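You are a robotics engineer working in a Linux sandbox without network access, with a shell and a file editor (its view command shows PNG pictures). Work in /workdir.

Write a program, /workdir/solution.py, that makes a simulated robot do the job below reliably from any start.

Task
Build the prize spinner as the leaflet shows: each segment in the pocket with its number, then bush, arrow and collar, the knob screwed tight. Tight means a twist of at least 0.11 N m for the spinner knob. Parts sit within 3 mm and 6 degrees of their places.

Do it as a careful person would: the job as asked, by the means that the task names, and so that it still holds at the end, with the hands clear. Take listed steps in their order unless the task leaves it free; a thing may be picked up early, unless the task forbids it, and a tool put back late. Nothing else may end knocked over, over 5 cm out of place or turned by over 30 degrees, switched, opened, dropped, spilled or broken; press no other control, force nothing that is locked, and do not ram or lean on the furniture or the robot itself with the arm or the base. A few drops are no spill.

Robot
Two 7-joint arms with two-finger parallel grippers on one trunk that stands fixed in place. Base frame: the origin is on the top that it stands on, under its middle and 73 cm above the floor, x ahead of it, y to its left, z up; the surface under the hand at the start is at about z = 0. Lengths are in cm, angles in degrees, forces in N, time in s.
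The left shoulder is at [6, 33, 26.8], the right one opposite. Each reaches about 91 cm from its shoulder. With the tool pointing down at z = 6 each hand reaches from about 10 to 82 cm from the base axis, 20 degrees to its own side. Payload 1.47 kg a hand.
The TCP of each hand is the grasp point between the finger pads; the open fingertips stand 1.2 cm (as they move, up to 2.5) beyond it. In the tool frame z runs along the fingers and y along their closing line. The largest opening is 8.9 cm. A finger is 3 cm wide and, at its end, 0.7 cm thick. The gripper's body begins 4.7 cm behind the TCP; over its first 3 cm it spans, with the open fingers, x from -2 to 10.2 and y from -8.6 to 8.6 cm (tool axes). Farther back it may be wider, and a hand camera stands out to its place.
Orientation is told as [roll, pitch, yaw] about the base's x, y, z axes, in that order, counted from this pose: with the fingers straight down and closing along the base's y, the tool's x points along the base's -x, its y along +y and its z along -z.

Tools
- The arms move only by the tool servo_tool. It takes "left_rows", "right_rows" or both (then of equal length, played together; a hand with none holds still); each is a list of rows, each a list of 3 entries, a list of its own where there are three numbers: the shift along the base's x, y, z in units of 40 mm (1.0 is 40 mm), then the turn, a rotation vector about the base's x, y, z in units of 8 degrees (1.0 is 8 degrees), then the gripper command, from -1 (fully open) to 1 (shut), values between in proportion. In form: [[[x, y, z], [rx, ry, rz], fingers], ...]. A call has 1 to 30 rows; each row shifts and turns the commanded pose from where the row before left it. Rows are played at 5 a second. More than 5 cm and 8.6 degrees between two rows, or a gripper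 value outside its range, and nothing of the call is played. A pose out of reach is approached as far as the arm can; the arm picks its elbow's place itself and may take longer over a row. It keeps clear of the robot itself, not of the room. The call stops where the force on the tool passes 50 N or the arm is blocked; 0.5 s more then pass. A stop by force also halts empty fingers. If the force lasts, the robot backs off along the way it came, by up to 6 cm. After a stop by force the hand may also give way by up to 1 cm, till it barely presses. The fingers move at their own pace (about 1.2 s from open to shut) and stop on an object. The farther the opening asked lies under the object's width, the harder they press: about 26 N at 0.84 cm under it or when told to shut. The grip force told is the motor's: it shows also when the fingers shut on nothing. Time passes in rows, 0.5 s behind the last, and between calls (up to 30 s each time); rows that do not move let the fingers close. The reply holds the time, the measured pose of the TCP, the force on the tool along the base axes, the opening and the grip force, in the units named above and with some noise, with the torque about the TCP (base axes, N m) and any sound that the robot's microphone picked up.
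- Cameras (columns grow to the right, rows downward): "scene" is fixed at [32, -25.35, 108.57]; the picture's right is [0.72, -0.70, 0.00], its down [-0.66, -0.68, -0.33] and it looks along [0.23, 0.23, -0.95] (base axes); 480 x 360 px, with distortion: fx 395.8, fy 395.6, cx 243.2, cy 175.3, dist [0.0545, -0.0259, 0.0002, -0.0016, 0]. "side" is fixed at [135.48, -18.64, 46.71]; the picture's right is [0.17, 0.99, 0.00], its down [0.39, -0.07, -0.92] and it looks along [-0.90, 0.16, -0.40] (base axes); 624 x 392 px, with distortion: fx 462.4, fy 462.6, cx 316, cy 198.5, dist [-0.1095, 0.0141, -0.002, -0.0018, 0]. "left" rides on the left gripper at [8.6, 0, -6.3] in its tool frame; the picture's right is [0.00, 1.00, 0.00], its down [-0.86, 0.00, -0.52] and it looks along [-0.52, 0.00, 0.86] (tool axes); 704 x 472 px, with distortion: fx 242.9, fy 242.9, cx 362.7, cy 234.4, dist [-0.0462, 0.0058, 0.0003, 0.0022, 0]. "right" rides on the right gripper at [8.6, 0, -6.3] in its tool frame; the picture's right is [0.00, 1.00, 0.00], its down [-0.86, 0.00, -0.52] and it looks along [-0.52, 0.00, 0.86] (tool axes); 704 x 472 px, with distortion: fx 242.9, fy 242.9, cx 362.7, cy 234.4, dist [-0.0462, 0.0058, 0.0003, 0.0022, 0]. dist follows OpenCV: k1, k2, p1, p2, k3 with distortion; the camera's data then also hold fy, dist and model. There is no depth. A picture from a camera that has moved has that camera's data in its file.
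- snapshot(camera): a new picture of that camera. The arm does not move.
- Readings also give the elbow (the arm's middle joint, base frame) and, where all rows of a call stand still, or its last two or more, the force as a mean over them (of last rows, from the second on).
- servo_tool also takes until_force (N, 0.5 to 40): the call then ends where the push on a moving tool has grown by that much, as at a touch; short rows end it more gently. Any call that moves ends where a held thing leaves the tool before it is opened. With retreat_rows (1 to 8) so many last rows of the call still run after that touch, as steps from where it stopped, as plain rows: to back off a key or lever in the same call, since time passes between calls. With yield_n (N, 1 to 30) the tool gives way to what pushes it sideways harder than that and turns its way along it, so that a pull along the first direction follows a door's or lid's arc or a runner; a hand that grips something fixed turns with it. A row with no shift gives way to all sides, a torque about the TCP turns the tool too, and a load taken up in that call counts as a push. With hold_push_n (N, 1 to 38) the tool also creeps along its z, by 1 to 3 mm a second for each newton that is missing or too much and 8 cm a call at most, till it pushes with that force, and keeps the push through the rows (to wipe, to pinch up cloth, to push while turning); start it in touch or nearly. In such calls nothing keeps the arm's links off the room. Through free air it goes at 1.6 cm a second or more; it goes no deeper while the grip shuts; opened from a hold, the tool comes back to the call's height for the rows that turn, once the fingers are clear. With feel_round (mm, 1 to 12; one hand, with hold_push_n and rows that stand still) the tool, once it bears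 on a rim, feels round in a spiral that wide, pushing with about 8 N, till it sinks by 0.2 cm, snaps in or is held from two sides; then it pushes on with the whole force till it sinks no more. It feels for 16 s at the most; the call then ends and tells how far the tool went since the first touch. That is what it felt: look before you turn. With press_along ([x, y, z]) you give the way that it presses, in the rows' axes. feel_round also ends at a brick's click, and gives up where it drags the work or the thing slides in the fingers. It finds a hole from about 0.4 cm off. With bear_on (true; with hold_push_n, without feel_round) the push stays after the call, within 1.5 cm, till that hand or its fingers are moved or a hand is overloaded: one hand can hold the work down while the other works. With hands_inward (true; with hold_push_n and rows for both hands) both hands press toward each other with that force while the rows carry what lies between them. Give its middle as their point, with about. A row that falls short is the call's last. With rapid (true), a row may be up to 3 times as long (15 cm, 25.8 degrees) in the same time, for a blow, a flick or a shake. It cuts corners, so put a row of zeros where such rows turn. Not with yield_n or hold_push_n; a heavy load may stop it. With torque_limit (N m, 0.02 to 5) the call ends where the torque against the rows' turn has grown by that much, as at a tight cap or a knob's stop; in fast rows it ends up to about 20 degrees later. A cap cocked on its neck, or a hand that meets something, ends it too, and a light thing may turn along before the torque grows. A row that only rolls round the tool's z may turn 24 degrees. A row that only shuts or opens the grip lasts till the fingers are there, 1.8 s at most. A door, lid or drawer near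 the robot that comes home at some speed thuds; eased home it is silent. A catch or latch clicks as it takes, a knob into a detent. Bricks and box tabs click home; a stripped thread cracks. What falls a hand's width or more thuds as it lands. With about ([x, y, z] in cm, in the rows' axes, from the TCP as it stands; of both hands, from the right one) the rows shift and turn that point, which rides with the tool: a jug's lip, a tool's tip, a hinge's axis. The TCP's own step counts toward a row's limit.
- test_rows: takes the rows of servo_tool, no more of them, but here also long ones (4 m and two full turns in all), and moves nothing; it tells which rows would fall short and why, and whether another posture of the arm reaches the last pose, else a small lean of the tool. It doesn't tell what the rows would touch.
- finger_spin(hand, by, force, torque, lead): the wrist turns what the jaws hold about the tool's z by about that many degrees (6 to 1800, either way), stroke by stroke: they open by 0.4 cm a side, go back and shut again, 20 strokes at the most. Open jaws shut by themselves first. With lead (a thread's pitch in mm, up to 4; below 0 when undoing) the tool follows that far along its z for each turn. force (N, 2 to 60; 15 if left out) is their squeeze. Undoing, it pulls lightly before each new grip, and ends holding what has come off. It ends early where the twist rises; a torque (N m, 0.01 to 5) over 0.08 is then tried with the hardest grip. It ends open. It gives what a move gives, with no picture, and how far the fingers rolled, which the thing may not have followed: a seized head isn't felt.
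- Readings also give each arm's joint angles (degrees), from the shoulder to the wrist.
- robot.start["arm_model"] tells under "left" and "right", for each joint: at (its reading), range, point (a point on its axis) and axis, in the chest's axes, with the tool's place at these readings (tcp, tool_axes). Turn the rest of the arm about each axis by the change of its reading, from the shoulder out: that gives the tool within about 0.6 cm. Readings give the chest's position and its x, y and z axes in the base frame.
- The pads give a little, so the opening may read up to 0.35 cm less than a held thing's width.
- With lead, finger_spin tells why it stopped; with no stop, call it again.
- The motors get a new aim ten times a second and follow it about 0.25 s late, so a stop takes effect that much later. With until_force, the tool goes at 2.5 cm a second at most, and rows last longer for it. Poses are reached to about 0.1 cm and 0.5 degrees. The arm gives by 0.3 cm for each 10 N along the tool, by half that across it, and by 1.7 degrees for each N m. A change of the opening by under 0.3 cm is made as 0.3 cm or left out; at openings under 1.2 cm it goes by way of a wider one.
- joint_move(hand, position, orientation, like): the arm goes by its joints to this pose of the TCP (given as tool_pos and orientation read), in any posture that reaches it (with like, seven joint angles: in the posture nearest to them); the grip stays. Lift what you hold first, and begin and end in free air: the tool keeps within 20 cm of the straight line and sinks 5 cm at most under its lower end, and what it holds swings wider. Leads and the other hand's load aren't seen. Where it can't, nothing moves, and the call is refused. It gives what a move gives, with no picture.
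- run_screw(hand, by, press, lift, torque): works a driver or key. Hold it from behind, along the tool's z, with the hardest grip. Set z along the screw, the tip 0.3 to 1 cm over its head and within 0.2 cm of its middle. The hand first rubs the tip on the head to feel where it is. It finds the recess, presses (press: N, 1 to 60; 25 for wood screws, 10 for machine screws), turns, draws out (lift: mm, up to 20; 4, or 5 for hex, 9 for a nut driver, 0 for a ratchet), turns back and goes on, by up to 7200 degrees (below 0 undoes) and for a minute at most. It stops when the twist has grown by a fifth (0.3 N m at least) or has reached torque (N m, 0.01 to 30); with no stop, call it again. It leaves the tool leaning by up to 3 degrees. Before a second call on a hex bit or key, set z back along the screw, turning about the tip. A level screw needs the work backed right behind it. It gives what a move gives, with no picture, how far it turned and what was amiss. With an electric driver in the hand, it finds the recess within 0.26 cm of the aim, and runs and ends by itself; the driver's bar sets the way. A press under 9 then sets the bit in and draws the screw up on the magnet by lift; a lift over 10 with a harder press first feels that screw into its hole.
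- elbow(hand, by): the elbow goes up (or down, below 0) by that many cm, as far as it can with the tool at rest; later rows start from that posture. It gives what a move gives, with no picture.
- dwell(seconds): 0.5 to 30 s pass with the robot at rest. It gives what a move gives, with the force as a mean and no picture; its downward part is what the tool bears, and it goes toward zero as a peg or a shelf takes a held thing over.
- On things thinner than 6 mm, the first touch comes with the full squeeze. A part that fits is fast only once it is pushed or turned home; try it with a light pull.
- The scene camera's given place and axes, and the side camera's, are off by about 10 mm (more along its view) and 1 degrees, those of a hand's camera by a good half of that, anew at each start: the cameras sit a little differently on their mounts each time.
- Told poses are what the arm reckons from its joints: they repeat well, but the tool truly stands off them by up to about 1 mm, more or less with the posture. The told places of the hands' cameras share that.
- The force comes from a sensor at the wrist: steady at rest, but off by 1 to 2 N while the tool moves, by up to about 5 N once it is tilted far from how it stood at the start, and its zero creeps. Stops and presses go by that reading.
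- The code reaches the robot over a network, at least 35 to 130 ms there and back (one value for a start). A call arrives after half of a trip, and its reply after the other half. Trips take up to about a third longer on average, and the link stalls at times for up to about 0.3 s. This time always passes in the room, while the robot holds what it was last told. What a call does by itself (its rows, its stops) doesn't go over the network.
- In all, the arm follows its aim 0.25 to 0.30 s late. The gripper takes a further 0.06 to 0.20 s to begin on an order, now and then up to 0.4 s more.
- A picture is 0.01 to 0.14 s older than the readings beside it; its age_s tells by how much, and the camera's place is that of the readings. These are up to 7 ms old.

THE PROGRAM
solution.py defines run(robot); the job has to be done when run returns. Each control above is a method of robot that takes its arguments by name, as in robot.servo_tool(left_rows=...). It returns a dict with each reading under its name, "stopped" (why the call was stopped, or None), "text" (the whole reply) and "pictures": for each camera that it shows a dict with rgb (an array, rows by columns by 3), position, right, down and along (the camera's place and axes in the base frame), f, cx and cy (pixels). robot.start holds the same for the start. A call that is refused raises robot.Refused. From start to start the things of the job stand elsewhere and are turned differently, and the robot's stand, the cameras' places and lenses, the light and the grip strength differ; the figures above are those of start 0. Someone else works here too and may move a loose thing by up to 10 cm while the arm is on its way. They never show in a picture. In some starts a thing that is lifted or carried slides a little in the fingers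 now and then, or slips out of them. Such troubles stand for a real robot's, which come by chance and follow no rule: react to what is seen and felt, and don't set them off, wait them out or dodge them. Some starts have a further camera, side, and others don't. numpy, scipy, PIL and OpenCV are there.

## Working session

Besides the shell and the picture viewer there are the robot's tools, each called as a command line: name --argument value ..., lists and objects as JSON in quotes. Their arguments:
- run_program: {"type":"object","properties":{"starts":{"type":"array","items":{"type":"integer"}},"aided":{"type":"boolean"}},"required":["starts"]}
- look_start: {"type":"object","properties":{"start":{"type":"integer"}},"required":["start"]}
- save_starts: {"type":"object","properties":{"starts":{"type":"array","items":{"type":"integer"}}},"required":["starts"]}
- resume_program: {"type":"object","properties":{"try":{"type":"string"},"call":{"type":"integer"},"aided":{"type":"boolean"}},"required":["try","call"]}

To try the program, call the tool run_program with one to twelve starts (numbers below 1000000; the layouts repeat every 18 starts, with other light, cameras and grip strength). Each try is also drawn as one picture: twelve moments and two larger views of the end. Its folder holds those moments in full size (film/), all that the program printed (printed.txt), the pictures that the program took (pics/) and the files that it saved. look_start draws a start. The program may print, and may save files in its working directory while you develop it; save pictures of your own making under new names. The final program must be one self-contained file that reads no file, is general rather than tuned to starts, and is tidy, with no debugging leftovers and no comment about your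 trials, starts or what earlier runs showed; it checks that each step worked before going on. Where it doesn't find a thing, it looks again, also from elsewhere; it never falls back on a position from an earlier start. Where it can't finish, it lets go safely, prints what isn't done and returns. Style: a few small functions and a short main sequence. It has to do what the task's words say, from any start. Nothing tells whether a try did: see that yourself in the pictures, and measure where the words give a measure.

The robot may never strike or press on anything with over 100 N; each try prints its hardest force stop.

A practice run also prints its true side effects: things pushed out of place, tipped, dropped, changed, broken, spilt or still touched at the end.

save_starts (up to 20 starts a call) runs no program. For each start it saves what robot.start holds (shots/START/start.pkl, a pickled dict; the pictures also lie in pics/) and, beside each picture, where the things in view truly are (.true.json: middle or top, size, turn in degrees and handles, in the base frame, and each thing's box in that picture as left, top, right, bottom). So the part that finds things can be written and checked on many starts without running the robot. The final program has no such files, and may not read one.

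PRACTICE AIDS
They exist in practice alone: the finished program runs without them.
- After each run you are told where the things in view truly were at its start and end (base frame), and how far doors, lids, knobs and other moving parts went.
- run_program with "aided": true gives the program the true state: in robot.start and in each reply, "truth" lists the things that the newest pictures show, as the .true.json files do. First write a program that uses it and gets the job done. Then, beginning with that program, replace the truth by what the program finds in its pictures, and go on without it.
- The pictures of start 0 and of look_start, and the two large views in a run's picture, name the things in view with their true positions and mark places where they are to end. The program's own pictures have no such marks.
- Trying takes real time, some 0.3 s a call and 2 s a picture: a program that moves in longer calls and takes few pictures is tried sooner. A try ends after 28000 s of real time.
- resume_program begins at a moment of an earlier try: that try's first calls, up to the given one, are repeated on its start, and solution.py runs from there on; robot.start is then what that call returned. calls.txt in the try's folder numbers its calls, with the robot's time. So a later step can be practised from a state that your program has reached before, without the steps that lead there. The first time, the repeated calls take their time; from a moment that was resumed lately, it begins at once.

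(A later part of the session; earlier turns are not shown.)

```bash
cd /workdir; python3 -c "
import json,glob
for s in range(18):
    T={}
    for f in glob.glob(f'shots/{s}/pics/*.true.json'):
        for t in json.load(open(f))['things']: T[t['name']]=t
    print('---',s)
    for n,t in sorted(T.items()):
        print('  ',n,t['centre'],t.get('size'),t.get('yaw'),t.get('tilt'),t.get('foot_top_z'), [k for k in t if k not in ('name','centre','size','yaw','tilt','foot_top_z','box')])
" | head -330; python3 -c "
import numpy,scipy,cv2,PIL; print(numpy.__version__,scipy.__version__,cv2.__version__,PIL.__version__)"; python3 -c "import matplotlib; print(matplotlib.__version__)"; python3 -c "import torch"; python3 -c "import sklearn"
```

```text
--- 0
   blue spinner segment [77.0, 13.5, 2.0] [8.0, 8.2, 2.2] 4.0 0 [0.9, 3.1] []
   favour jar [40.0, 31.5, 4.3] [7.2, 7.1, 8.5] -180.0 0 [0.0, 8.5] []
   favour jar lid [40.0, 31.5, 8.1] [7.1, 7.1, 1.4] 180.0 0 [7.4, 8.8] []
   green spinner segment [66.5, 2.0, 2.0] [8.0, 8.2, 2.2] -5.0 0 [0.9, 3.1] []
   kraft party bag [24.0, 31.5, 5.9] None None None None ['corners', 'top_z']
   orange spinner segment [19.0, 2.0, 2.0] [8.0, 8.2, 2.2] 7.0 0 [0.9, 3.1] []
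   pink spinner segment [29.5, 13.5, 2.0] [8.0, 8.2, 2.2] 8.0 0 [0.9, 3.1] []
   prize spinner base [48.0, 3.8, 4.7] [24.4, 25.4, 7.6] 0.0 0 [0.9, 8.5] []
   purple spinner segment [79.8, 1.7, 2.0] [8.0, 8.2, 2.2] 88.0 0 [0.9, 3.1] []
   red spinner segment [66.5, 13.5, 2.0] [8.0, 8.2, 2.2] 6.0 0 [0.9, 3.1] []
   spinner arrow [75.2, -14.1, 1.4] [18.0, 3.0, 1.4] -32.0 8 [-0.2, 3.0] []
   spinner bush [12.4, -7.1, 1.0] [2.2, 2.2, 2.2] -85.0 90 [-0.4, 2.5] []
   spinner collar [25.0, -12.6, 1.4] [2.0, 2.0, 1.0] -112.0 0 [0.9, 1.9] []
   spinner knob [19.3, -8.7, 1.8] [3.2, 3.0, 1.8] 101.0 0 [0.9, 2.8] []
   teal spinner segment [17.3, 13.4, 2.0] [8.0, 8.2, 2.2] -158.0 0 [0.9, 3.1] []
   yellow spinner segment [29.5, 2.0, 2.0] [8.0, 8.2, 2.2] -8.0 0 [0.9, 3.1] []
--- 1
   blue spinner segment [77.0, 13.5, 2.0] [8.0, 8.2, 2.2] 4.0 0 [0.9, 3.1] []
   favour jar [40.0, 31.5, 4.3] [7.2, 7.1, 8.5] -180.0 0 [0.0, 8.5] []
   favour jar lid [40.0, 31.5, 8.1] [7.1, 7.1, 1.4] 180.0 0 [7.4, 8.8] []
   green spinner segment [66.5, 2.0, 2.0] [8.0, 8.2, 2.2] -5.0 0 [0.9, 3.1] []
   kraft party bag [24.0, 31.5, 5.9] None None None None ['corners', 'top_z']
   leaflet [66.0, 31.1, 13.3] [42.0, 19.3, 26.5] 0.0 0 [0.0, 26.5] []
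   orange spinner segment [19.0, 2.0, 2.0] [8.0, 8.2, 2.2] 7.0 0 [0.9, 3.1] []
   pink spinner segment [29.5, 13.5, 2.0] [8.0, 8.2, 2.2] 8.0 0 [0.9, 3.1] []
   purple spinner segment [81.7, 1.5, 2.0] [8.0, 8.2, 2.2] 77.0 0 [0.9, 3.1] []
   red spinner segment [66.5, 13.5, 2.0] [8.0, 8.2, 2.2] 6.0 0 [0.9, 3.1] []
   spinner arrow [70.7, -7.2, 1.6] [18.0, 3.0, 1.4] 0.0 0 [0.9, 2.3] []
   spinner bush [23.7, -15.3, 1.0] [2.2, 2.2, 2.2] -172.0 90 [-0.4, 2.5] []
   spinner collar [17.4, 10.2, 1.4] [2.0, 2.0, 1.0] 92.0 0 [0.9, 1.9] []
   spinner knob [13.4, -8.4, 1.6] [3.2, 3.0, 1.8] 25.0 34 [-0.3, 3.5] []
   teal spinner segment [15.9, 19.4, 2.0] [8.0, 8.2, 2.2] -69.0 11 [-0.1, 4.1] []
   yellow spinner segment [29.5, 2.0, 2.0] [8.0, 8.2, 2.2] -8.0 0 [0.9, 3.1] []
--- 2
   blue spinner segment [79.2, 13.2, 2.0] [8.0, 8.2, 2.2] 175.0 0 [0.9, 3.1] []
   favour jar [40.0, 31.5, 4.3] [7.2, 7.1, 8.5] -180.0 0 [0.0, 8.5] []
   favour jar lid [40.0, 31.5, 8.1] [7.1, 7.1, 1.4] 180.0 0 [7.4, 8.8] []
   green spinner segment [66.5, 2.0, 2.0] [8.0, 8.2, 2.2] -5.0 0 [0.9, 3.1] []
   kraft party bag [24.0, 31.5, 5.9] None None None None ['corners', 'top_z']
   orange spinner segment [14.9, -3.3, 2.0] [8.0, 8.2, 2.2] 77.0 0 [0.9, 3.1] []
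   pink spinner segment [29.5, 13.5, 2.0] [8.0, 8.2, 2.2] 8.0 0 [0.9, 3.1] []
   prize spinner base [48.0, 3.8, 4.7] [24.4, 25.4, 7.6] 0.0 0 [0.9, 8.5] []
   purple spinner segment [80.3, 1.4, 2.0] [8.0, 8.2, 2.2] 0.0 0 [0.9, 3.1] []
   red spinner segment [66.5, 13.5, 2.0] [8.0, 8.2, 2.2] 6.0 0 [0.9, 3.1] []
   spinner arrow [74.6, -14.8, 1.4] [18.0, 3.0, 1.4] -91.0 5 [0.0, 2.9] []
   spinner bush [23.7, -12.6, 2.0] [2.2, 2.2, 2.2] -171.0 0 [0.9, 3.1] []
   spinner collar [26.7, -5.2, 1.4] [2.0, 2.0, 1.0] 95.0 0 [0.9, 1.9] []
   spinner knob [16.1, -12.4, 1.8] [3.2, 3.0, 1.8] -92.0 0 [0.9, 2.8] []
   teal spinner segment [17.1, 19.9, 2.0] [8.0, 8.2, 2.2] -161.0 0 [0.9, 3.1] []
   yellow spinner segment [29.5, 2.0, 2.0] [8.0, 8.2, 2.2] -8.0 0 [0.9, 3.1] []
--- 3
   blue spinner segment [80.8, 12.9, 2.0] [8.0, 8.2, 2.2] 71.0 0 [0.9, 3.1] []
   favour jar [40.0, 31.5, 4.3] [7.2, 7.1, 8.5] -180.0 0 [0.0, 8.5] []
   favour jar lid [40.0, 31.5, 8.1] [7.1, 7.1, 1.4] -180.0 0 [7.4, 8.8] []
   green spinner segment [66.5, 2.1, 2.0] [8.0, 8.2, 2.2] -5.0 0 [0.9, 3.1] []
   kraft party bag [24.0, 31.5, 5.9] None None None None ['corners', 'top_z']
   leaflet [66.0, 31.1, 13.3] [42.0, 19.3, 26.5] 0.0 0 [0.0, 26.5] []
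   orange spinner segment [13.3, -0.8, 1.8] [8.0, 8.2, 2.2] -23.0 20 [-1.0, 4.7] []
   pink spinner segment [29.5, 13.5, 2.0] [8.0, 8.2, 2.2] 8.0 0 [0.9, 3.1] []
   purple spinner segment [77.0, 2.1, 2.0] [8.0, 8.2, 2.2] 3.0 0 [0.9, 3.1] []
   red spinner segment [66.5, 13.6, 2.0] [8.0, 8.2, 2.2] 6.0 0 [0.9, 3.1] []
   spinner arrow [70.7, -7.2, 1.6] [18.0, 3.0, 1.4] 0.0 0 [0.9, 2.3] []
   spinner bush [32.0, -7.7, 2.0] [2.2, 2.2, 2.2] 0.0 0 [0.9, 3.1] []
   spinner collar [14.4, -11.5, 1.4] [2.0, 2.0, 1.0] 124.0 0 [0.9, 1.9] []
   spinner knob [27.5, -10.2, 1.8] [3.2, 3.0, 1.8] 21.0 0 [0.9, 2.8] []
   teal spinner segment [15.5, 15.9, 2.0] [8.0, 8.2, 2.2] 16.0 0 [0.9, 3.1] []
   yellow spinner segment [29.5, 2.0, 2.0] [8.0, 8.2, 2.2] -8.0 0 [0.9, 3.1] []
--- 4
   blue spinner segment [77.1, 15.3, 2.0] [8.0, 8.2, 2.2] 83.0 0 [0.9, 3.1] []
   favour jar [40.0, 31.5, 4.3] [7.2, 7.1, 8.5] -180.0 0 [0.0, 8.5] []
   favour jar lid [40.0, 31.5, 8.1] [7.1, 7.1, 1.4] 180.0 0 [7.4, 8.8] []
   green spinner segment [66.5, 2.0, 2.0] [8.0, 8.2, 2.2] -5.0 0 [0.9, 3.1] []
   kraft party bag [24.0, 31.5, 5.9] None None None None ['corners', 'top_z']
   orange spinner segment [14.4, 3.1, 2.0] [8.0, 8.2, 2.2] -149.0 0 [0.9, 3.1] []
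   pink spinner segment [29.5, 13.5, 2.0] [8.0, 8.2, 2.2] 8.0 0 [0.9, 3.1] []
   prize spinner base [48.0, 3.8, 4.7] [24.4, 25.4, 7.6] 0.0 0 [0.9, 8.5] []
   purple spinner segment [78.4, 2.2, 2.0] [8.0, 8.2, 2.2] 117.0 0 [0.9, 3.1] []
   red spinner segment [66.5, 13.5, 2.0] [8.0, 8.2, 2.2] 6.0 0 [0.9, 3.1] []
   spinner arrow [79.0, -12.0, 1.6] [18.0, 3.0, 1.4] -26.0 0 [0.9, 2.3] []
   spinner bush [22.0, -10.8, 2.0] [2.2, 2.2, 2.2] 117.0 0 [0.9, 3.1] []
   spinner collar [17.2, -12.5, 1.4] [2.0, 2.0, 1.0] 164.0 0 [0.9, 1.9] []
   spinner knob [13.2, -6.7, 1.5] [3.2, 3.0, 1.8] -142.0 26 [-0.3, 3.3] []
   teal spinner segment [17.1, 16.2, 2.0] [8.0, 8.2, 2.2] -57.0 0 [0.9, 3.1] []
   yellow spinner segment [29.5, 2.0, 2.0] [8.0, 8.2, 2.2] -8.0 0 [0.9, 3.1] []
--- 5
   blue spinner segment [81.3, 13.7, 2.0] [8.0, 8.2, 2.2] -96.0 0 [0.9, 3.1] []
   favour jar [40.0, 31.5, 4.3] [7.2, 7.1, 8.5] -180.0 0 [0.0, 8.5] []
   favour jar lid [40.0, 31.5, 8.1] [7.1, 7.1, 1.4] -180.0 0 [7.4, 8.8] []
   green spinner segment [66.5, 2.1, 2.0] [8.0, 8.2, 2.2] -5.0 0 [0.9, 3.1] []
   kraft party bag [24.0, 31.5, 5.9] None None None None ['corners', 'top_z']
   orange spinner segment [12.6, -3.2, 1.7] [8.0, 8.2, 2.2] -154.0 14 [-0.7, 4.1] []
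   pink spinner segment [29.5, 13.5, 2.0] [8.0, 8.2, 2.2] 8.0 0 [0.9, 3.1] []
   prize spinner base [48.0, 3.8, 4.7] [24.4, 25.4, 7.6] 0.0 0 [0.9, 8.5] []
   purple spinner segment [82.4, 2.9, 1.9] [8.0, 8.2, 2.2] 10.0 15 [-0.3, 4.2] []
   red spinner segment [66.5, 13.6, 2.0] [8.0, 8.2, 2.2] 6.0 0 [0.9, 3.1] []
   spinner arrow [71.3, -13.5, 1.6] [18.0, 3.0, 1.4] -99.0 0 [0.9, 2.3] []
   spinner bush [32.0, -7.7, 2.0] [2.2, 2.2, 2.2] 0.0 0 [0.9, 3.1] []
   spinner collar [21.6, -8.2, 1.4] [2.0, 2.0, 1.0] 142.0 0 [0.9, 1.9] []
   spinner knob [24.7, -13.7, 1.5] [3.2, 3.0, 1.8] 30.0 24 [-0.2, 3.2] []
   teal spinner segment [15.9, 12.4, 2.0] [8.0, 8.2, 2.2] 5.0 0 [0.9, 3.1] []
   yellow spinner segment [29.5, 2.0, 2.0] [8.0, 8.2, 2.2] -8.0 0 [0.9, 3.1] []
--- 6
   blue spinner segment [77.0, 13.6, 2.0] [8.0, 8.2, 2.2] 4.0 0 [0.9, 3.1] []
   favour jar [40.0, 31.5, 4.3] [7.2, 7.1, 8.5] -180.0 0 [0.0, 8.5] []
   favour jar lid [40.0, 31.5, 8.1] [7.1, 7.1, 1.4] -180.0 0 [7.4, 8.8] []
   green spinner segment [66.5, 2.1, 2.0] [8.0, 8.2, 2.2] -5.0 0 [0.9, 3.1] []
   kraft party bag [24.0, 31.5, 5.9] None None None None ['corners', 'top_z']
   orange spinner segment [15.1, 5.2, 2.0] [8.0, 8.2, 2.2] 89.0 0 [0.9, 3.1] []
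   pink spinner segment [29.5, 13.5, 2.0] [8.0, 8.2, 2.2] 8.0 0 [0.9, 3.1] []
   prize spinner base [48.0, 3.8, 4.7] [24.4, 25.4, 7.6] 0.0 0 [0.9, 8.5] []
   purple spinner segment [77.0, 2.1, 2.0] [8.0, 8.2, 2.2] 3.0 0 [0.9, 3.1] []
   red spinner segment [66.5, 13.6, 2.0] [8.0, 8.2, 2.2] 6.0 0 [0.9, 3.1] []
   spinner arrow [70.7, -7.2, 1.6] [18.0, 3.0, 1.4] 0.0 0 [0.9, 2.3] []
   spinner bush [27.1, -5.1, 2.0] [2.2, 2.2, 2.2] 101.0 0 [0.9, 3.1] []
   spinner collar [28.9, -12.2, 1.4] [2.0, 2.0, 1.0] 99.0 0 [0.9, 1.9] []
   spinner knob [15.4, -12.6, 1.8] [3.2, 3.0, 1.8] -138.0 0 [0.9, 2.8] []
   teal spinner segment [16.4, 16.8, 2.0] [8.0, 8.2, 2.2] -75.0 0 [0.9, 3.1] []
   yellow spinner segment [29.5, 2.0, 2.0] [8.0, 8.2, 2.2] -8.0 0 [0.9, 3.1] []
--- 7
   blue spinner segment [77.0, 13.5, 2.0] [8.0, 8.2, 2.2] 4.0 0 [0.9, 3.1] []
   favour jar [40.0, 31.5, 4.3] [7.2, 7.1, 8.5] -180.0 0 [0.0, 8.5] []
   favour jar lid [40.0, 31.5, 8.1] [7.1, 7.1, 1.4] 180.0 0 [7.4, 8.8] []
   green spinner segment [66.5, 2.0, 2.0] [8.0, 8.2, 2.2] -5.0 0 [0.9, 3.1] []
   orange spinner segment [19.0, 2.0, 2.0] [8.0, 8.2, 2.2] 7.0 0 [0.9, 3.1] []
   pink spinner segment [29.5, 13.5, 2.0] [8.0, 8.2, 2.2] 8.0 0 [0.9, 3.1] []
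   prize spinner base [48.0, 3.8, 4.7] [24.4, 25.4, 7.6] 0.0 0 [0.9, 8.5] []
   purple spinner segment [81.2, 2.5, 2.0] [8.0, 8.2, 2.2] 155.0 0 [0.9, 3.1] []
   red spinner segment [66.5, 13.5, 2.0] [8.0, 8.2, 2.2] 6.0 0 [0.9, 3.1] []
   spinner arrow [70.7, -7.2, 1.6] [18.0, 3.0, 1.4] 0.0 0 [0.9, 2.3] []
   spinner bush [24.8, -15.2, 1.0] [2.2, 2.2, 2.2] -172.0 90 [-0.4, 2.5] []
   spinner collar [25.8, -7.7, 1.4] [2.0, 2.0, 1.0] 0.0 0 [0.9, 1.9] []
   spinner kit board [48.0, 3.3, 0.5] [68.0, 32.0, 0.9] 0.0 0 [0.0, 0.9] []
   spinner knob [16.5, -9.1, 1.8] [3.2, 3.0, 1.8] -152.0 0 [0.9, 2.8] []
   teal spinner segment [15.5, 15.4, 2.0] [8.0, 8.2, 2.2] 56.0 0 [0.9, 3.1] []
   yellow spinner segment [29.5, 2.0, 2.0] [8.0, 8.2, 2.2] -8.0 0 [0.9, 3.1] []
--- 8
   blue spinner segment [77.0, 13.5, 2.0] [8.0, 8.2, 2.2] 4.0 0 [0.9, 3.1] []
   favour jar [40.0, 31.5, 4.3] [7.2, 7.1, 8.5] -180.0 0 [0.0, 8.5] []
   favour jar lid [40.0, 31.5, 8.1] [7.1, 7.1, 1.4] 180.0 0 [7.4, 8.8] []
   green spinner segment [66.5, 2.0, 2.0] [8.0, 8.2, 2.2] -5.0 0 [0.9, 3.1] []
   kraft party bag [24.0, 31.5, 5.9] None None None None ['corners', 'top_z']
   leaflet [66.9, 31.0, 13.3] [42.0, 19.3, 26.5] -1.0 0 [0.0, 26.5] []
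   orange spinner segment [12.5, 2.8, 1.7] [8.0, 8.2, 2.2] -139.0 11 [-0.5, 3.9] []
   pink spinner segment [29.5, 13.5, 2.0] [8.0, 8.2, 2.2] 8.0 0 [0.9, 3.1] []
   purple spinner segment [81.7, 2.3, 2.0] [8.0, 8.2, 2.2] 58.0 0 [0.9, 3.1] []
   red spinner segment [66.5, 13.5, 2.0] [8.0, 8.2, 2.2] 6.0 0 [0.9, 3.1] []
   spinner arrow [70.7, -7.2, 1.6] [18.0, 3.0, 1.4] 0.0 0 [0.9, 2.3] []
   spinner bush [20.1, -11.2, 2.0] [2.2, 2.2, 2.2] -88.0 0 [0.9, 3.1] []
   spinner collar [25.2, -10.4, 1.4] [2.0, 2.0, 1.0] -81.0 0 [0.9, 1.9] []
   spinner knob [14.6, -9.9, 1.8] [3.2, 3.0, 1.8] -31.0 0 [0.9, 2.8] []
   teal spinner segment [16.4, 15.1, 2.0] [8.0, 8.2, 2.2] -69.0 0 [0.9, 3.1] []
   yellow spinner segment [29.5, 2.0, 2.0] [8.0, 8.2, 2.2] -8.0 0 [0.9, 3.1] []
--- 9
   blue spinner segment [79.4, 14.1, 2.0] [8.0, 8.2, 2.2] 3.0 0 [0.9, 3.1] []
   favour jar [40.0, 31.5, 4.3] [7.2, 7.1, 8.5] -180.0 0 [0.0, 8.5] []
   favour jar lid [40.0, 31.5, 8.1] [7.1, 7.1, 1.4] 180.0 0 [7.4, 8.8] []
   green spinner segment [66.5, 2.0, 2.0] [8.0, 8.2, 2.2] -5.0 0 [0.9, 3.1] []
   orange spinner segment [16.1, -0.7, 2.0] [8.0, 8.2, 2.2] 44.0 0 [0.9, 3.1] []
   pink spinner segment [29.5, 13.5, 2.0] [8.0, 8.2, 2.2] 8.0 0 [0.9, 3.1] []
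   prize spinner base [48.0, 3.8, 4.7] [24.4, 25.4, 7.6] 0.0 0 [0.9, 8.5] []
   purple spinner segment [77.0, 2.0, 2.0] [8.0, 8.2, 2.2] 3.0 0 [0.9, 3.1] []
   red spinner segment [66.5, 13.5, 2.0] [8.0, 8.2, 2.2] 6.0 0 [0.9, 3.1] []
   spinner arrow [70.7, -7.2, 1.6] [18.0, 3.0, 1.4] 0.0 0 [0.9, 2.3] []
   spinner bush [24.9, -15.4, 1.0] [2.2, 2.2, 2.2] 16.0 90 [-0.4, 2.5] []
   spinner collar [28.8, -8.0, 1.4] [2.0, 2.0, 1.0] 73.0 0 [0.9, 1.9] []
   spinner kit board [48.0, 3.3, 0.5] [68.0, 32.0, 0.9] 0.0 0 [0.0, 0.9] []
   spinner knob [19.2, -11.4, 1.8] [3.2, 3.0, 1.8] -49.0 0 [0.9, 2.8] []
   teal spinner segment [19.0, 13.5, 2.0] [8.0, 8.2, 2.2] -6.0 0 [0.9, 3.1] []
   yellow spinner segment [29.5, 2.0, 2.0] [8.0, 8.2, 2.2] -8.0 0 [0.9, 3.1] []
--- 10
   blue spinner segment [77.0, 13.5, 2.0] [8.0, 8.2, 2.2] 4.0 0 [0.9, 3.1] []
   favour jar [40.0, 31.5, 4.3] [7.2, 7.1, 8.5] -180.0 0 [0.0, 8.5] []
   favour jar lid [40.0, 31.5, 8.1] [7.1, 7.1, 1.4] 180.0 0 [7.4, 8.8] []
   green spinner segment [66.5, 2.0, 2.0] [8.0, 8.2, 2.2] -5.0 0 [0.9, 3.1] []
   kraft party bag [24.0, 31.5, 5.9] None None None None ['corners', 'top_z']
   leaflet [66.0, 31.1, 13.3] [42.0, 19.3, 26.5] 0.0 0 [0.0, 26.5] []
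   orange spinner segment [19.0, 2.0, 2.0] [8.0, 8.2, 2.2] 7.0 0 [0.9, 3.1] []
   pink spinner segment [29.5, 13.5, 2.0] [8.0, 8.2, 2.2] 8.0 0 [0.9, 3.1] []
   purple spinner segment [77.0, 2.0, 2.0] [8.0, 8.2, 2.2] 3.0 0 [0.9, 3.1] []
   red spinner segment [66.5, 13.5, 2.0] [8.0, 8.2, 2.2] 6.0 0 [0.9, 3.1] []
   spinner arrow [70.7, -7.2, 1.6] [18.0, 3.0, 1.4] 0.0 0 [0.9, 2.3] []
   spinner bush [27.4, -8.1, 2.0] [2.2, 2.2, 2.2] 98.0 0 [0.9, 3.1] []
   spinner collar [14.2, -6.9, 1.4] [2.0, 2.0, 1.0] 36.0 0 [0.9, 1.9] []
   spinner knob [26.9, -13.6, 1.5] [3.2, 3.0, 1.8] -68.0 26 [-0.2, 3.2] []
   teal spinner segment [15.7, 17.1, 2.0] [8.0, 8.2, 2.2] 61.0 0 [0.9, 3.1] []
   yellow spinner segment [29.5, 2.0, 2.0] [8.0, 8.2, 2.2] -8.0 0 [0.9, 3.1] []
--- 11
   blue spinner segment [77.8, 10.2, 2.0] [8.0, 8.2, 2.2] -101.0 0 [0.9, 3.1] []
   favour jar [40.0, 31.5, 4.3] [7.2, 7.1, 8.5] -180.0 0 [0.0, 8.5] []
   favour jar lid [40.0, 31.5, 8.1] [7.1, 7.1, 1.4] -180.0 0 [7.4, 8.8] []
   green spinner segment [66.5, 2.1, 2.0] [8.0, 8.2, 2.2] -5.0 0 [0.9, 3.1] []
   kraft party bag [24.0, 31.5, 5.9] None None None None ['corners', 'top_z']
   orange spinner segment [16.9, 1.3, 2.0] [8.0, 8.2, 2.2] -4.0 0 [0.9, 3.1] []
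   pink spinner segment [29.5, 13.5, 2.0] [8.0, 8.2, 2.2] 8.0 0 [0.9, 3.1] []
   prize spinner base [48.0, 3.8, 4.7] [24.4, 25.4, 7.6] 0.0 0 [0.9, 8.5] []
   purple spinner segment [83.5, -1.3, 1.8] [8.0, 8.2, 2.2] 86.0 9 [0.0, 3.6] []
   red spinner segment [66.5, 13.6, 2.0] [8.0, 8.2, 2.2] 6.0 0 [0.9, 3.1] []
   spinner arrow [69.1, -14.6, 1.4] [18.0, 3.0, 1.4] -122.0 5 [-0.1, 2.9] []
   spinner bush [25.2, -5.6, 2.0] [2.2, 2.2, 2.2] -177.0 0 [0.9, 3.1] []
   spinner collar [19.7, -13.3, 1.1] [2.0, 2.0, 1.0] -7.0 50 [-0.2, 2.3] []
   spinner knob [24.4, -11.4, 1.8] [3.2, 3.0, 1.8] 125.0 0 [0.9, 2.8] []
   teal spinner segment [19.0, 13.5, 2.0] [8.0, 8.2, 2.2] -6.0 0 [0.9, 3.1] []
   yellow spinner segment [29.5, 2.0, 2.0] [8.0, 8.2, 2.2] -8.0 0 [0.9, 3.1] []
--- 12
   blue spinner segment [77.0, 13.6, 2.0] [8.0, 8.2, 2.2] 4.0 0 [0.9, 3.1] []
   favour jar [40.0, 31.5, 4.3] [7.2, 7.1, 8.5] -180.0 0 [0.0, 8.5] []
   favour jar lid [40.0, 31.5, 8.1] [7.1, 7.1, 1.4] -180.0 0 [7.4, 8.8] []
   green spinner segment [66.5, 2.1, 2.0] [8.0, 8.2, 2.2] -5.0 0 [0.9, 3.1] []
   kraft party bag [24.0, 31.5, 5.9] None None None None ['corners', 'top_z']
   orange spinner segment [19.0, 2.0, 2.0] [8.0, 8.2, 2.2] 7.0 0 [0.9, 3.1] []
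   pink spinner segment [29.5, 13.5, 2.0] [8.0, 8.2, 2.2] 8.0 0 [0.9, 3.1] []
   prize spinner base [48.0, 3.8, 4.7] [24.4, 25.4, 7.6] 0.0 0 [0.9, 8.5] []
   purple spinner segment [77.0, 2.1, 2.0] [8.0, 8.2, 2.2] 3.0 0 [0.9, 3.1] []
   red spinner segment [66.5, 13.6, 2.0] [8.0, 8.2, 2.2] 6.0 0 [0.9, 3.1] []
   spinner arrow [75.7, -13.2, 1.4] [18.0, 3.0, 1.4] 1.0 27 [0.0, 2.8] []
   spinner bush [32.0, -7.7, 2.0] [2.2, 2.2, 2.2] 0.0 0 [0.9, 3.1] []
   spinner collar [25.7, -6.0, 1.4] [2.0, 2.0, 1.0] 91.0 0 [0.9, 1.9] []
   spinner knob [24.6, -12.3, 1.8] [3.2, 3.0, 1.8] -27.0 0 [0.9, 2.8] []
   teal spinner segment [13.5, 16.2, 1.9] [8.0, 8.2, 2.2] 18.0 10 [-0.1, 3.9] []
   yellow spinner segment [29.5, 2.0, 2.0] [8.0, 8.2, 2.2] -8.0 0 [0.9, 3.1] []
--- 13
   blue spinner segment [82.2, 11.9, 2.0] [8.0, 8.2, 2.2] 91.0 0 [0.9, 3.1] []
   favour jar [40.0, 31.5, 4.3] [7.2, 7.1, 8.5] -180.0 0 [0.0, 8.5] []
   favour jar lid [40.0, 31.5, 8.1] [7.1, 7.1, 1.4] -180.0 0 [7.4, 8.8] []
   green spinner segment [66.5, 2.1, 2.0] [8.0, 8.2, 2.2] -5.0 0 [0.9, 3.1] []
   kraft party bag [24.0, 31.5, 5.9] None None None None ['corners', 'top_z']
   leaflet [66.7, 31.4, 13.3] [42.0, 19.3, 26.5] 0.0 0 [0.0, 26.5] []
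   orange spinner segment [14.9, 4.1, 2.0] [8.0, 8.2, 2.2] 3.0 0 [0.9, 3.1] []
   pink spinner segment [29.5, 13.5, 2.0] [8.0, 8.2, 2.2] 8.0 0 [0.9, 3.1] []
   purple spinner segment [77.0, 2.1, 2.0] [8.0, 8.2, 2.2] 3.0 0 [0.9, 3.1] []
   red spinner segment [66.5, 13.6, 2.0] [8.0, 8.2, 2.2] 6.0 0 [0.9, 3.1] []
   spinner arrow [70.7, -7.2, 1.6] [18.0, 3.0, 1.4] 0.0 0 [0.9, 2.3] []
   spinner bush [27.2, -15.2, 1.0] [2.2, 2.2, 2.2] -8.0 90 [-0.4, 2.5] []
   spinner collar [15.2, -11.5, 1.4] [2.0, 2.0, 1.0] -128.0 0 [0.9, 1.9] []
   spinner knob [21.4, -8.0, 1.8] [3.2, 3.0, 1.8] -80.0 0 [0.9, 2.8] []
   teal spinner segment [14.6, 20.6, 1.8] [8.0, 8.2, 2.2] -130.0 12 [-0.5, 4.0] []
   yellow spinner segment [29.5, 2.0, 2.0] [8.0, 8.2, 2.2] -8.0 0 [0.9, 3.1] []
--- 14
   blue spinner segment [82.5, 14.9, 1.9] [8.0, 8.2, 2.2] -105.0 11 [-0.1, 4.0] []
   favour jar lid [40.0, 31.5, 8.1] [7.1, 7.1, 1.4] -180.0 0 [7.4, 8.8] []
   green spinner segment [66.5, 2.1, 2.0] [8.0, 8.2, 2.2] -5.0 0 [0.9, 3.1] []
   kraft party bag [24.0, 31.5, 5.9] None None None None ['corners', 'top_z']
   orange spinner segment [14.2, 3.5, 2.0] [8.0, 8.2, 2.2] -70.0 0 [0.9, 3.1] []
   pink spinner segment [29.5, 13.5, 2.0] [8.0, 8.2, 2.2] 8.0 0 [0.9, 3.1] []
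   prize spinner base [48.0, 3.8, 4.7] [24.4, 25.4, 7.6] 0.0 0 [0.9, 8.5] []
   purple spinner segment [82.3, 1.3, 2.0] [8.0, 8.2, 2.2] -4.0 13 [0.0, 4.0] []
   red spinner segment [66.5, 13.6, 2.0] [8.0, 8.2, 2.2] 6.0 0 [0.9, 3.1] []
   spinner arrow [70.7, -7.2, 1.6] [18.0, 3.0, 1.4] 0.0 0 [0.9, 2.3] []
   spinner bush [14.4, -5.6, 2.0] [2.2, 2.2, 2.2] 138.0 0 [0.9, 3.1] []
   spinner collar [28.7, -6.3, 1.4] [2.0, 2.0, 1.0] -135.0 0 [0.9, 1.9] []
   spinner kit board [48.0, 3.3, 0.5] [68.0, 32.0, 0.9] 0.0 0 [0.0, 0.9] []
   spinner knob [22.1, -11.6, 1.8] [3.2, 3.0, 1.8] -91.0 0 [0.9, 2.8] []
   teal spinner segment [14.5, 15.4, 2.0] [8.0, 8.2, 2.2] -25.0 0 [0.9, 3.1] []
   yellow spinner segment [29.5, 2.0, 2.0] [8.0, 8.2, 2.2] -8.0 0 [0.9, 3.1] []
--- 15
   blue spinner segment [77.0, 13.6, 2.0] [8.0, 8.2, 2.2] 4.0 0 [0.9, 3.1] []
   favour jar [40.0, 31.5, 4.3] [7.2, 7.1, 8.5] -180.0 0 [0.0, 8.5] []
   favour jar lid [40.0, 31.5, 8.1] [7.1, 7.1, 1.4] -180.0 0 [7.4, 8.8] []
   green spinner segment [66.5, 2.1, 2.0] [8.0, 8.2, 2.2] -5.0 0 [0.9, 3.1] []
   kraft party bag [24.0, 31.5, 5.9] None None None None ['corners', 'top_z']
   leaflet [66.0, 31.1, 13.3] [42.0, 19.3, 26.5] 0.0 0 [0.0, 26.5] []
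   orange spinner segment [13.7, -6.4, 2.0] [8.0, 8.2, 2.2] -86.0 0 [0.9, 3.1] []
   pink spinner segment [29.5, 13.5, 2.0] [8.0, 8.2, 2.2] 8.0 0 [0.9, 3.1] []
   purple spinner segment [79.7, 2.2, 2.0] [8.0, 8.2, 2.2] 81.0 0 [0.9, 3.1] []
   red spinner segment [66.5, 13.6, 2.0] [8.0, 8.2, 2.2] 6.0 0 [0.9, 3.1] []
   spinner arrow [70.7, -7.2, 1.6] [18.0, 3.0, 1.4] 0.0 0 [0.9, 2.3] []
   spinner bush [26.1, 5.2, 2.0] [2.2, 2.2, 2.2] 89.0 0 [0.9, 3.1] []
   spinner collar [25.8, -14.0, 0.9] [2.0, 2.0, 1.0] -174.0 90 [-0.4, 2.2] []
   spinner knob [21.2, -10.3, 1.8] [3.2, 3.0, 1.8] -1.0 0 [0.9, 2.8] []
   teal spinner segment [14.4, 18.1, 2.0] [8.0, 8.2, 2.2] -82.0 0 [0.9, 3.1] []
   yellow spinner segment [18.5, 5.8, 2.0] [8.0, 8.2, 2.2] 167.0 0 [0.9, 3.1] []
--- 16
   blue spinner segment [79.8, 13.1, 2.0] [8.0, 8.2, 2.2] 169.0 0 [0.9, 3.1] []
   favour jar [40.0, 31.5, 4.3] [7.2, 7.1, 8.5] -180.0 0 [0.0, 8.5] []
   favour jar lid [40.0, 31.5, 8.1] [7.1, 7.1, 1.4] 180.0 0 [7.4, 8.8] []
   green spinner segment [66.5, 2.0, 2.0] [8.0, 8.2, 2.2] -5.0 0 [0.9, 3.1] []
   orange spinner segment [15.8, 1.6, 2.0] [8.0, 8.2, 2.2] -116.0 0 [0.9, 3.1] []
   pink spinner segment [29.5, 13.5, 2.0] [8.0, 8.2, 2.2] 8.0 0 [0.9, 3.1] []
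   prize spinner base [48.0, 3.8, 4.7] [24.4, 25.4, 7.6] 0.0 0 [0.9, 8.5] []
   purple spinner segment [77.0, 2.0, 2.0] [8.0, 8.2, 2.2] 3.0 0 [0.9, 3.1] []
   red spinner segment [66.5, 13.5, 2.0] [8.0, 8.2, 2.2] 6.0 0 [0.9, 3.1] []
   spinner arrow [70.7, -7.2, 1.6] [18.0, 3.0, 1.4] 0.0 0 [0.9, 2.3] []
   spinner bush [22.3, 10.9, 2.0] [2.2, 2.2, 2.2] -63.0 0 [0.9, 3.1] []
   spinner collar [24.5, -6.0, 1.4] [2.0, 2.0, 1.0] 104.0 0 [0.9, 1.9] []
   spinner kit board [48.0, 3.3, 0.5] [68.0, 32.0, 0.9] 0.0 0 [0.0, 0.9] []
   spinner knob [13.2, -7.7, 1.5] [3.2, 3.0, 1.8] 69.0 26 [-0.2, 3.3] []
   teal spinner segment [13.5, 17.3, 1.9] [8.0, 8.2, 2.2] -167.0 16 [-0.5, 4.2] []
   yellow spinner segment [29.5, 2.0, 2.0] [8.0, 8.2, 2.2] -8.0 0 [0.9, 3.1] []
--- 17
   blue spinner segment [77.0, 13.5, 2.0] [8.0, 8.2, 2.2] 4.0 0 [0.9, 3.1] []
   favour jar [40.0, 31.5, 4.3] [7.2, 7.1, 8.5] -180.0 0 [0.0, 8.5] []
   favour jar lid [40.0, 31.5, 8.1] [7.1, 7.1, 1.4] 180.0 0 [7.4, 8.8] []
   green spinner segment [66.5, 2.0, 2.0] [8.0, 8.2, 2.2] -5.0 0 [0.9, 3.1] []
   kraft party bag [24.0, 31.5, 5.9] None None None None ['corners', 'top_z']
   orange spinner segment [16.0, 2.2, 2.0] [8.0, 8.2, 2.2] -4.0 0 [0.9, 3.1] []
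   pink spinner segment [29.5, 13.5, 2.0] [8.0, 8.2, 2.2] 8.0 0 [0.9, 3.1] []
   prize spinner base [48.0, 3.8, 4.7] [24.4, 25.4, 7.6] 0.0 0 [0.9, 8.5] []
   purple spinner segment [77.0, 2.0, 2.0] [8.0, 8.2, 2.2] 3.0 0 [0.9, 3.1] []
   red spinner segment [66.5, 13.5, 2.0] [8.0, 8.2, 2.2] 6.0 0 [0.9, 3.1] []
   spinner arrow [76.1, -14.9, 1.4] [18.0, 3.0, 1.4] -86.0 5 [0.0, 2.9] []
   spinner bush [21.2, -14.1, 1.5] [2.2, 2.2, 2.2] -81.0 26 [-0.1, 3.0] []
   spinner collar [28.9, -12.6, 1.4] [2.0, 2.0, 1.0] -141.0 0 [0.9, 1.9] []
   spinner knob [14.2, -10.1, 1.8] [3.2, 3.0, 1.8] 179.0 0 [0.9, 2.8] []
   teal spinner segment [19.0, 13.5, 2.0] [8.0, 8.2, 2.2] -6.0 0 [0.9, 3.1] []
   yellow spinner segment [29.5, 2.0, 2.0] [8.0, 8.2, 2.2] -8.0 0 [0.9, 3.1] []
2.3.5 1.16.1 4.12.0 12.3.0Traceback (most recent call last):
  File "<string>", line 1, in <module>
    import matplotlib; print(matplotlib.__version__)
    ^^^^^^^^^^^^^^^^^
ModuleNotFoundError: No module named 'matplotlib'
Traceback (most recent call last):
  File "<string>", line 1, in <module>
    import torch
ModuleNotFoundError: No module named 'torch'
Traceback (most recent call last):
  File "<string>", line 1, in <module>
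    import sklearn
ModuleNotFoundError: No module named 'sklearn'
```

```bash
cd /workdir; mkdir -p v; python3 -c "
from PIL import Image
for cam in ['scene','side','left','right']:
    ims=[Image.open(f'shots/{s}/pics/000_{cam}.png') for s in range(18)]
    print([i.size for i in ims])
ims=[Image.open(f'shots/{s}/pics/000_scene.png') for s in range(18)]
for k in range(2):
    W=Image.new('RGB',(480*3,360*3))
    for i in range(9): W.paste(ims[k*9+i],((i%3)*480,(i//3)*360))
    W.save(f'v/scene{k}.png')
"
```

```text
[(480, 360), (480, 360), (480, 360), (480, 360), (480, 360), (480, 360), (480, 360), (480, 360), (480, 360), (480, 360), (480, 360), (480, 360), (480, 360), (480, 360), (480, 360), (480, 360), (480, 360), (480, 360)]
[(624, 392), (624, 392), (624, 392), (624, 392), (624, 392), (624, 392), (624, 392), (624, 392), (624, 392), (624, 392), (624, 392), (624, 392), (624, 392), (624, 392), (624, 392), (624, 392), (624, 392), (624, 392)]
[(704, 472), (704, 472), (704, 472), (704, 472), (704, 472), (704, 472), (704, 472), (704, 472), (704, 472), (704, 472), (704, 472), (704, 472), (704, 472), (704, 472), (704, 472), (704, 472), (704, 472), (704, 472)]
[(704, 472), (704, 472), (704, 472), (704, 472), (704, 472), (704, 472), (704, 472), (704, 472), (704, 472), (704, 472), (704, 472), (704, 472), (704, 472), (704, 472), (704, 472), (704, 472), (704, 472), (704, 472)]
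```

View /workdir/v/scene0.png

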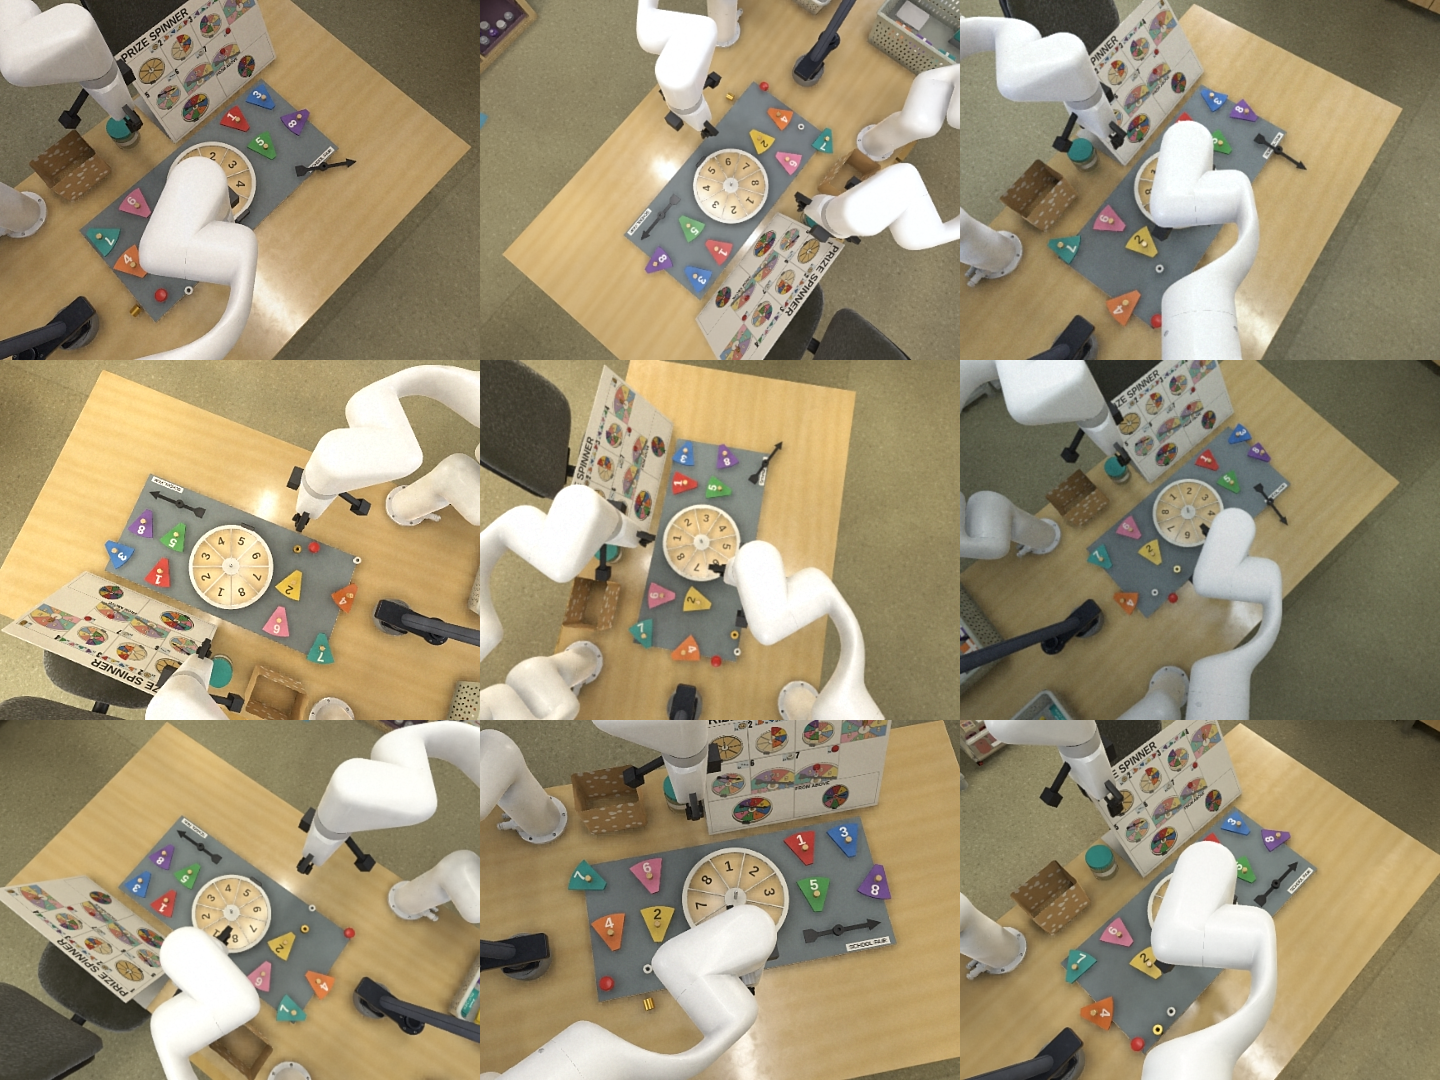

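View /workdir/v/scene1.png

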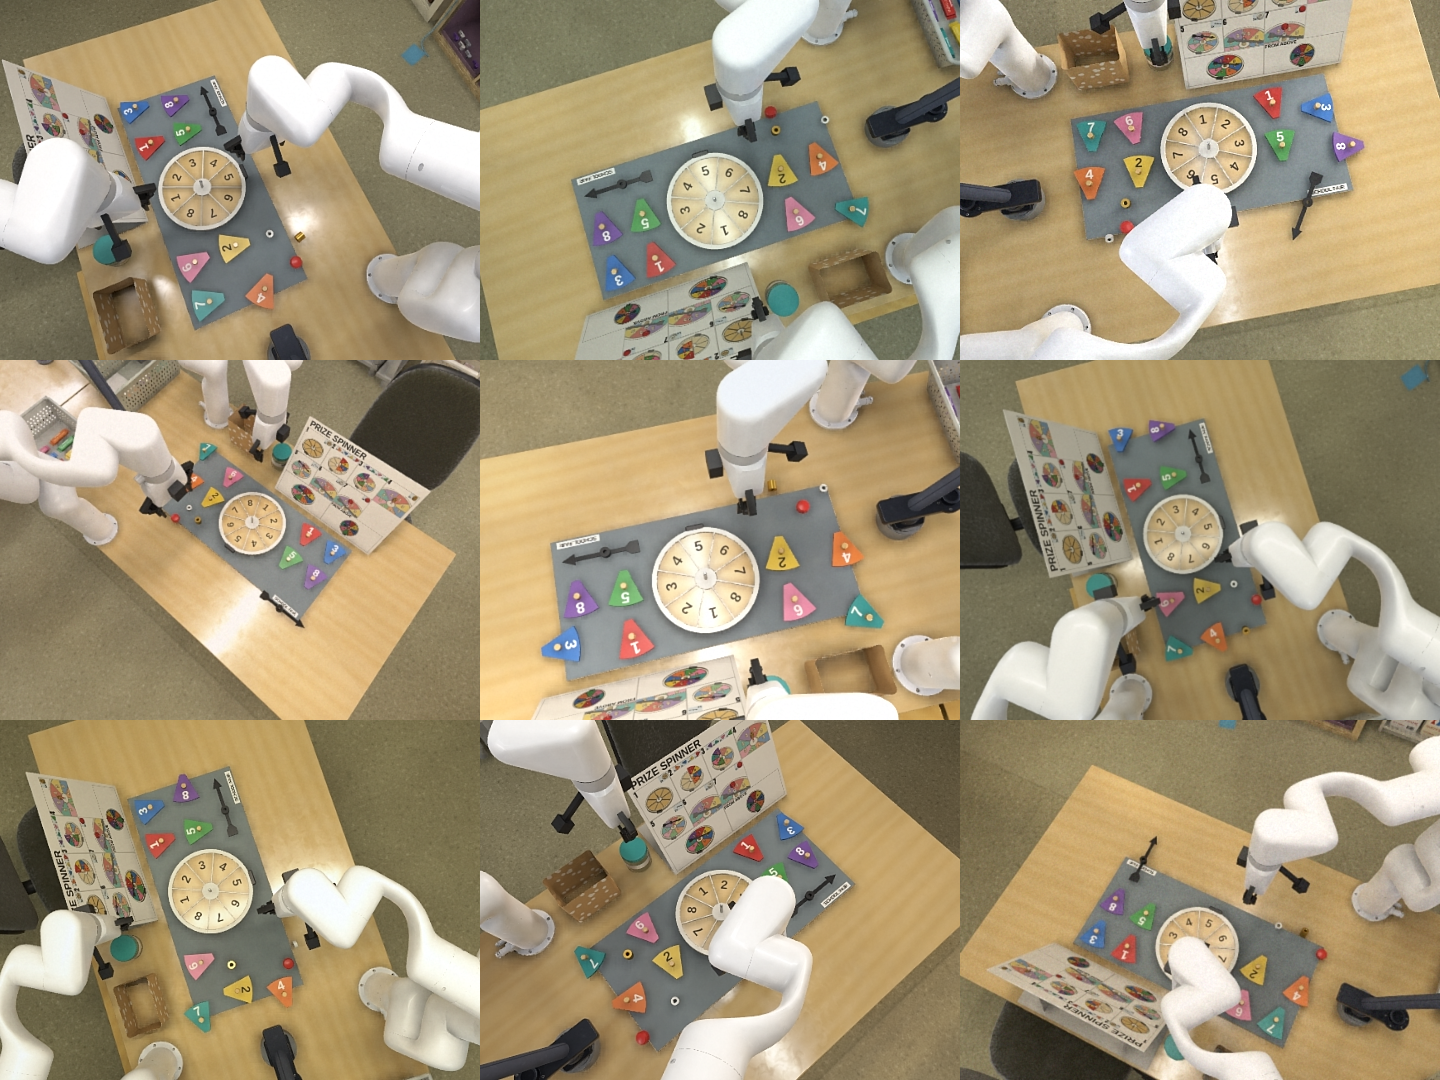

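```bash
cd /workdir; cat > solution.py <<'EOF'
import numpy as np, pickle
from scipy.spatial.transform import Rotation as Rot
R0=np.diag([-1.,1,-1])
def ori2R(o): return Rot.from_euler('xyz',o,degrees=True).as_matrix()@R0
class B:
    def __init__(s,robot):
        s.r=robot; s.last=robot.start; s.g={'left':-1,'right':-1}
    def pose(s,h): return np.array(s.last[h+'_tool_pos']),ori2R(s.last[h+'_orientation'])
    def move(s,h,p,o,g=None,**kw):
        p0,Ra=s.pose(h); Rb=ori2R(o)
        d=np.array(p)-p0; rv=Rot.from_matrix(Rb@Ra.T).as_rotvec(degrees=True)
        n=int(max(1,np.ceil(np.linalg.norm(d)/4),np.ceil(np.linalg.norm(rv)/8)))
        if g is not None: s.g[h]=g
        rows=[[list(d/n/4),list(rv/n/8),s.g[h]]]*n
        while rows:
            s.last=s.r.servo_tool(**{h+'_rows':rows[:30]},**kw); rows=rows[30:]
        print(s.last['text'], list(s.last['pictures'].keys()) if 'pictures' in s.last else None)
def run(robot):
    b=B(robot)
    print([a for a in dir(robot) if not a.startswith('_')])
    b.move('left',[35,30,35],[0,0,0])
    b.move('right',[62,5,30],[0,0,90])
    r=robot.snapshot(camera='right'); print(r.keys(), r['text'])
    b.move('right',[66,12,25],[30,0,90])
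    r=robot.snapshot(camera='right')
    b.move('right',[66,12,25],[0,-30,90])
    r=robot.snapshot(camera='right')
    b.move('right',[58,17,22],[0,-25,90])
    r=robot.snapshot(camera='right')
    b.move('right',[74,17,22],[0,-25,90])
    r=robot.snapshot(camera='right')
    b.move('right',[48,0,25],[0,0,0])
    r=robot.snapshot(camera='right')
    b.move('right',[48,3.8,14],[0,0,0])
    r=robot.snapshot(camera='right')
    b.move('right',[25,-9,12],[0,0,0])
    r=robot.snapshot(camera='right')
    b.move('right',[70,-10,12],[0,0,0])
    r=robot.snapshot(camera='right')
EOF
```

```text
(no output)
```

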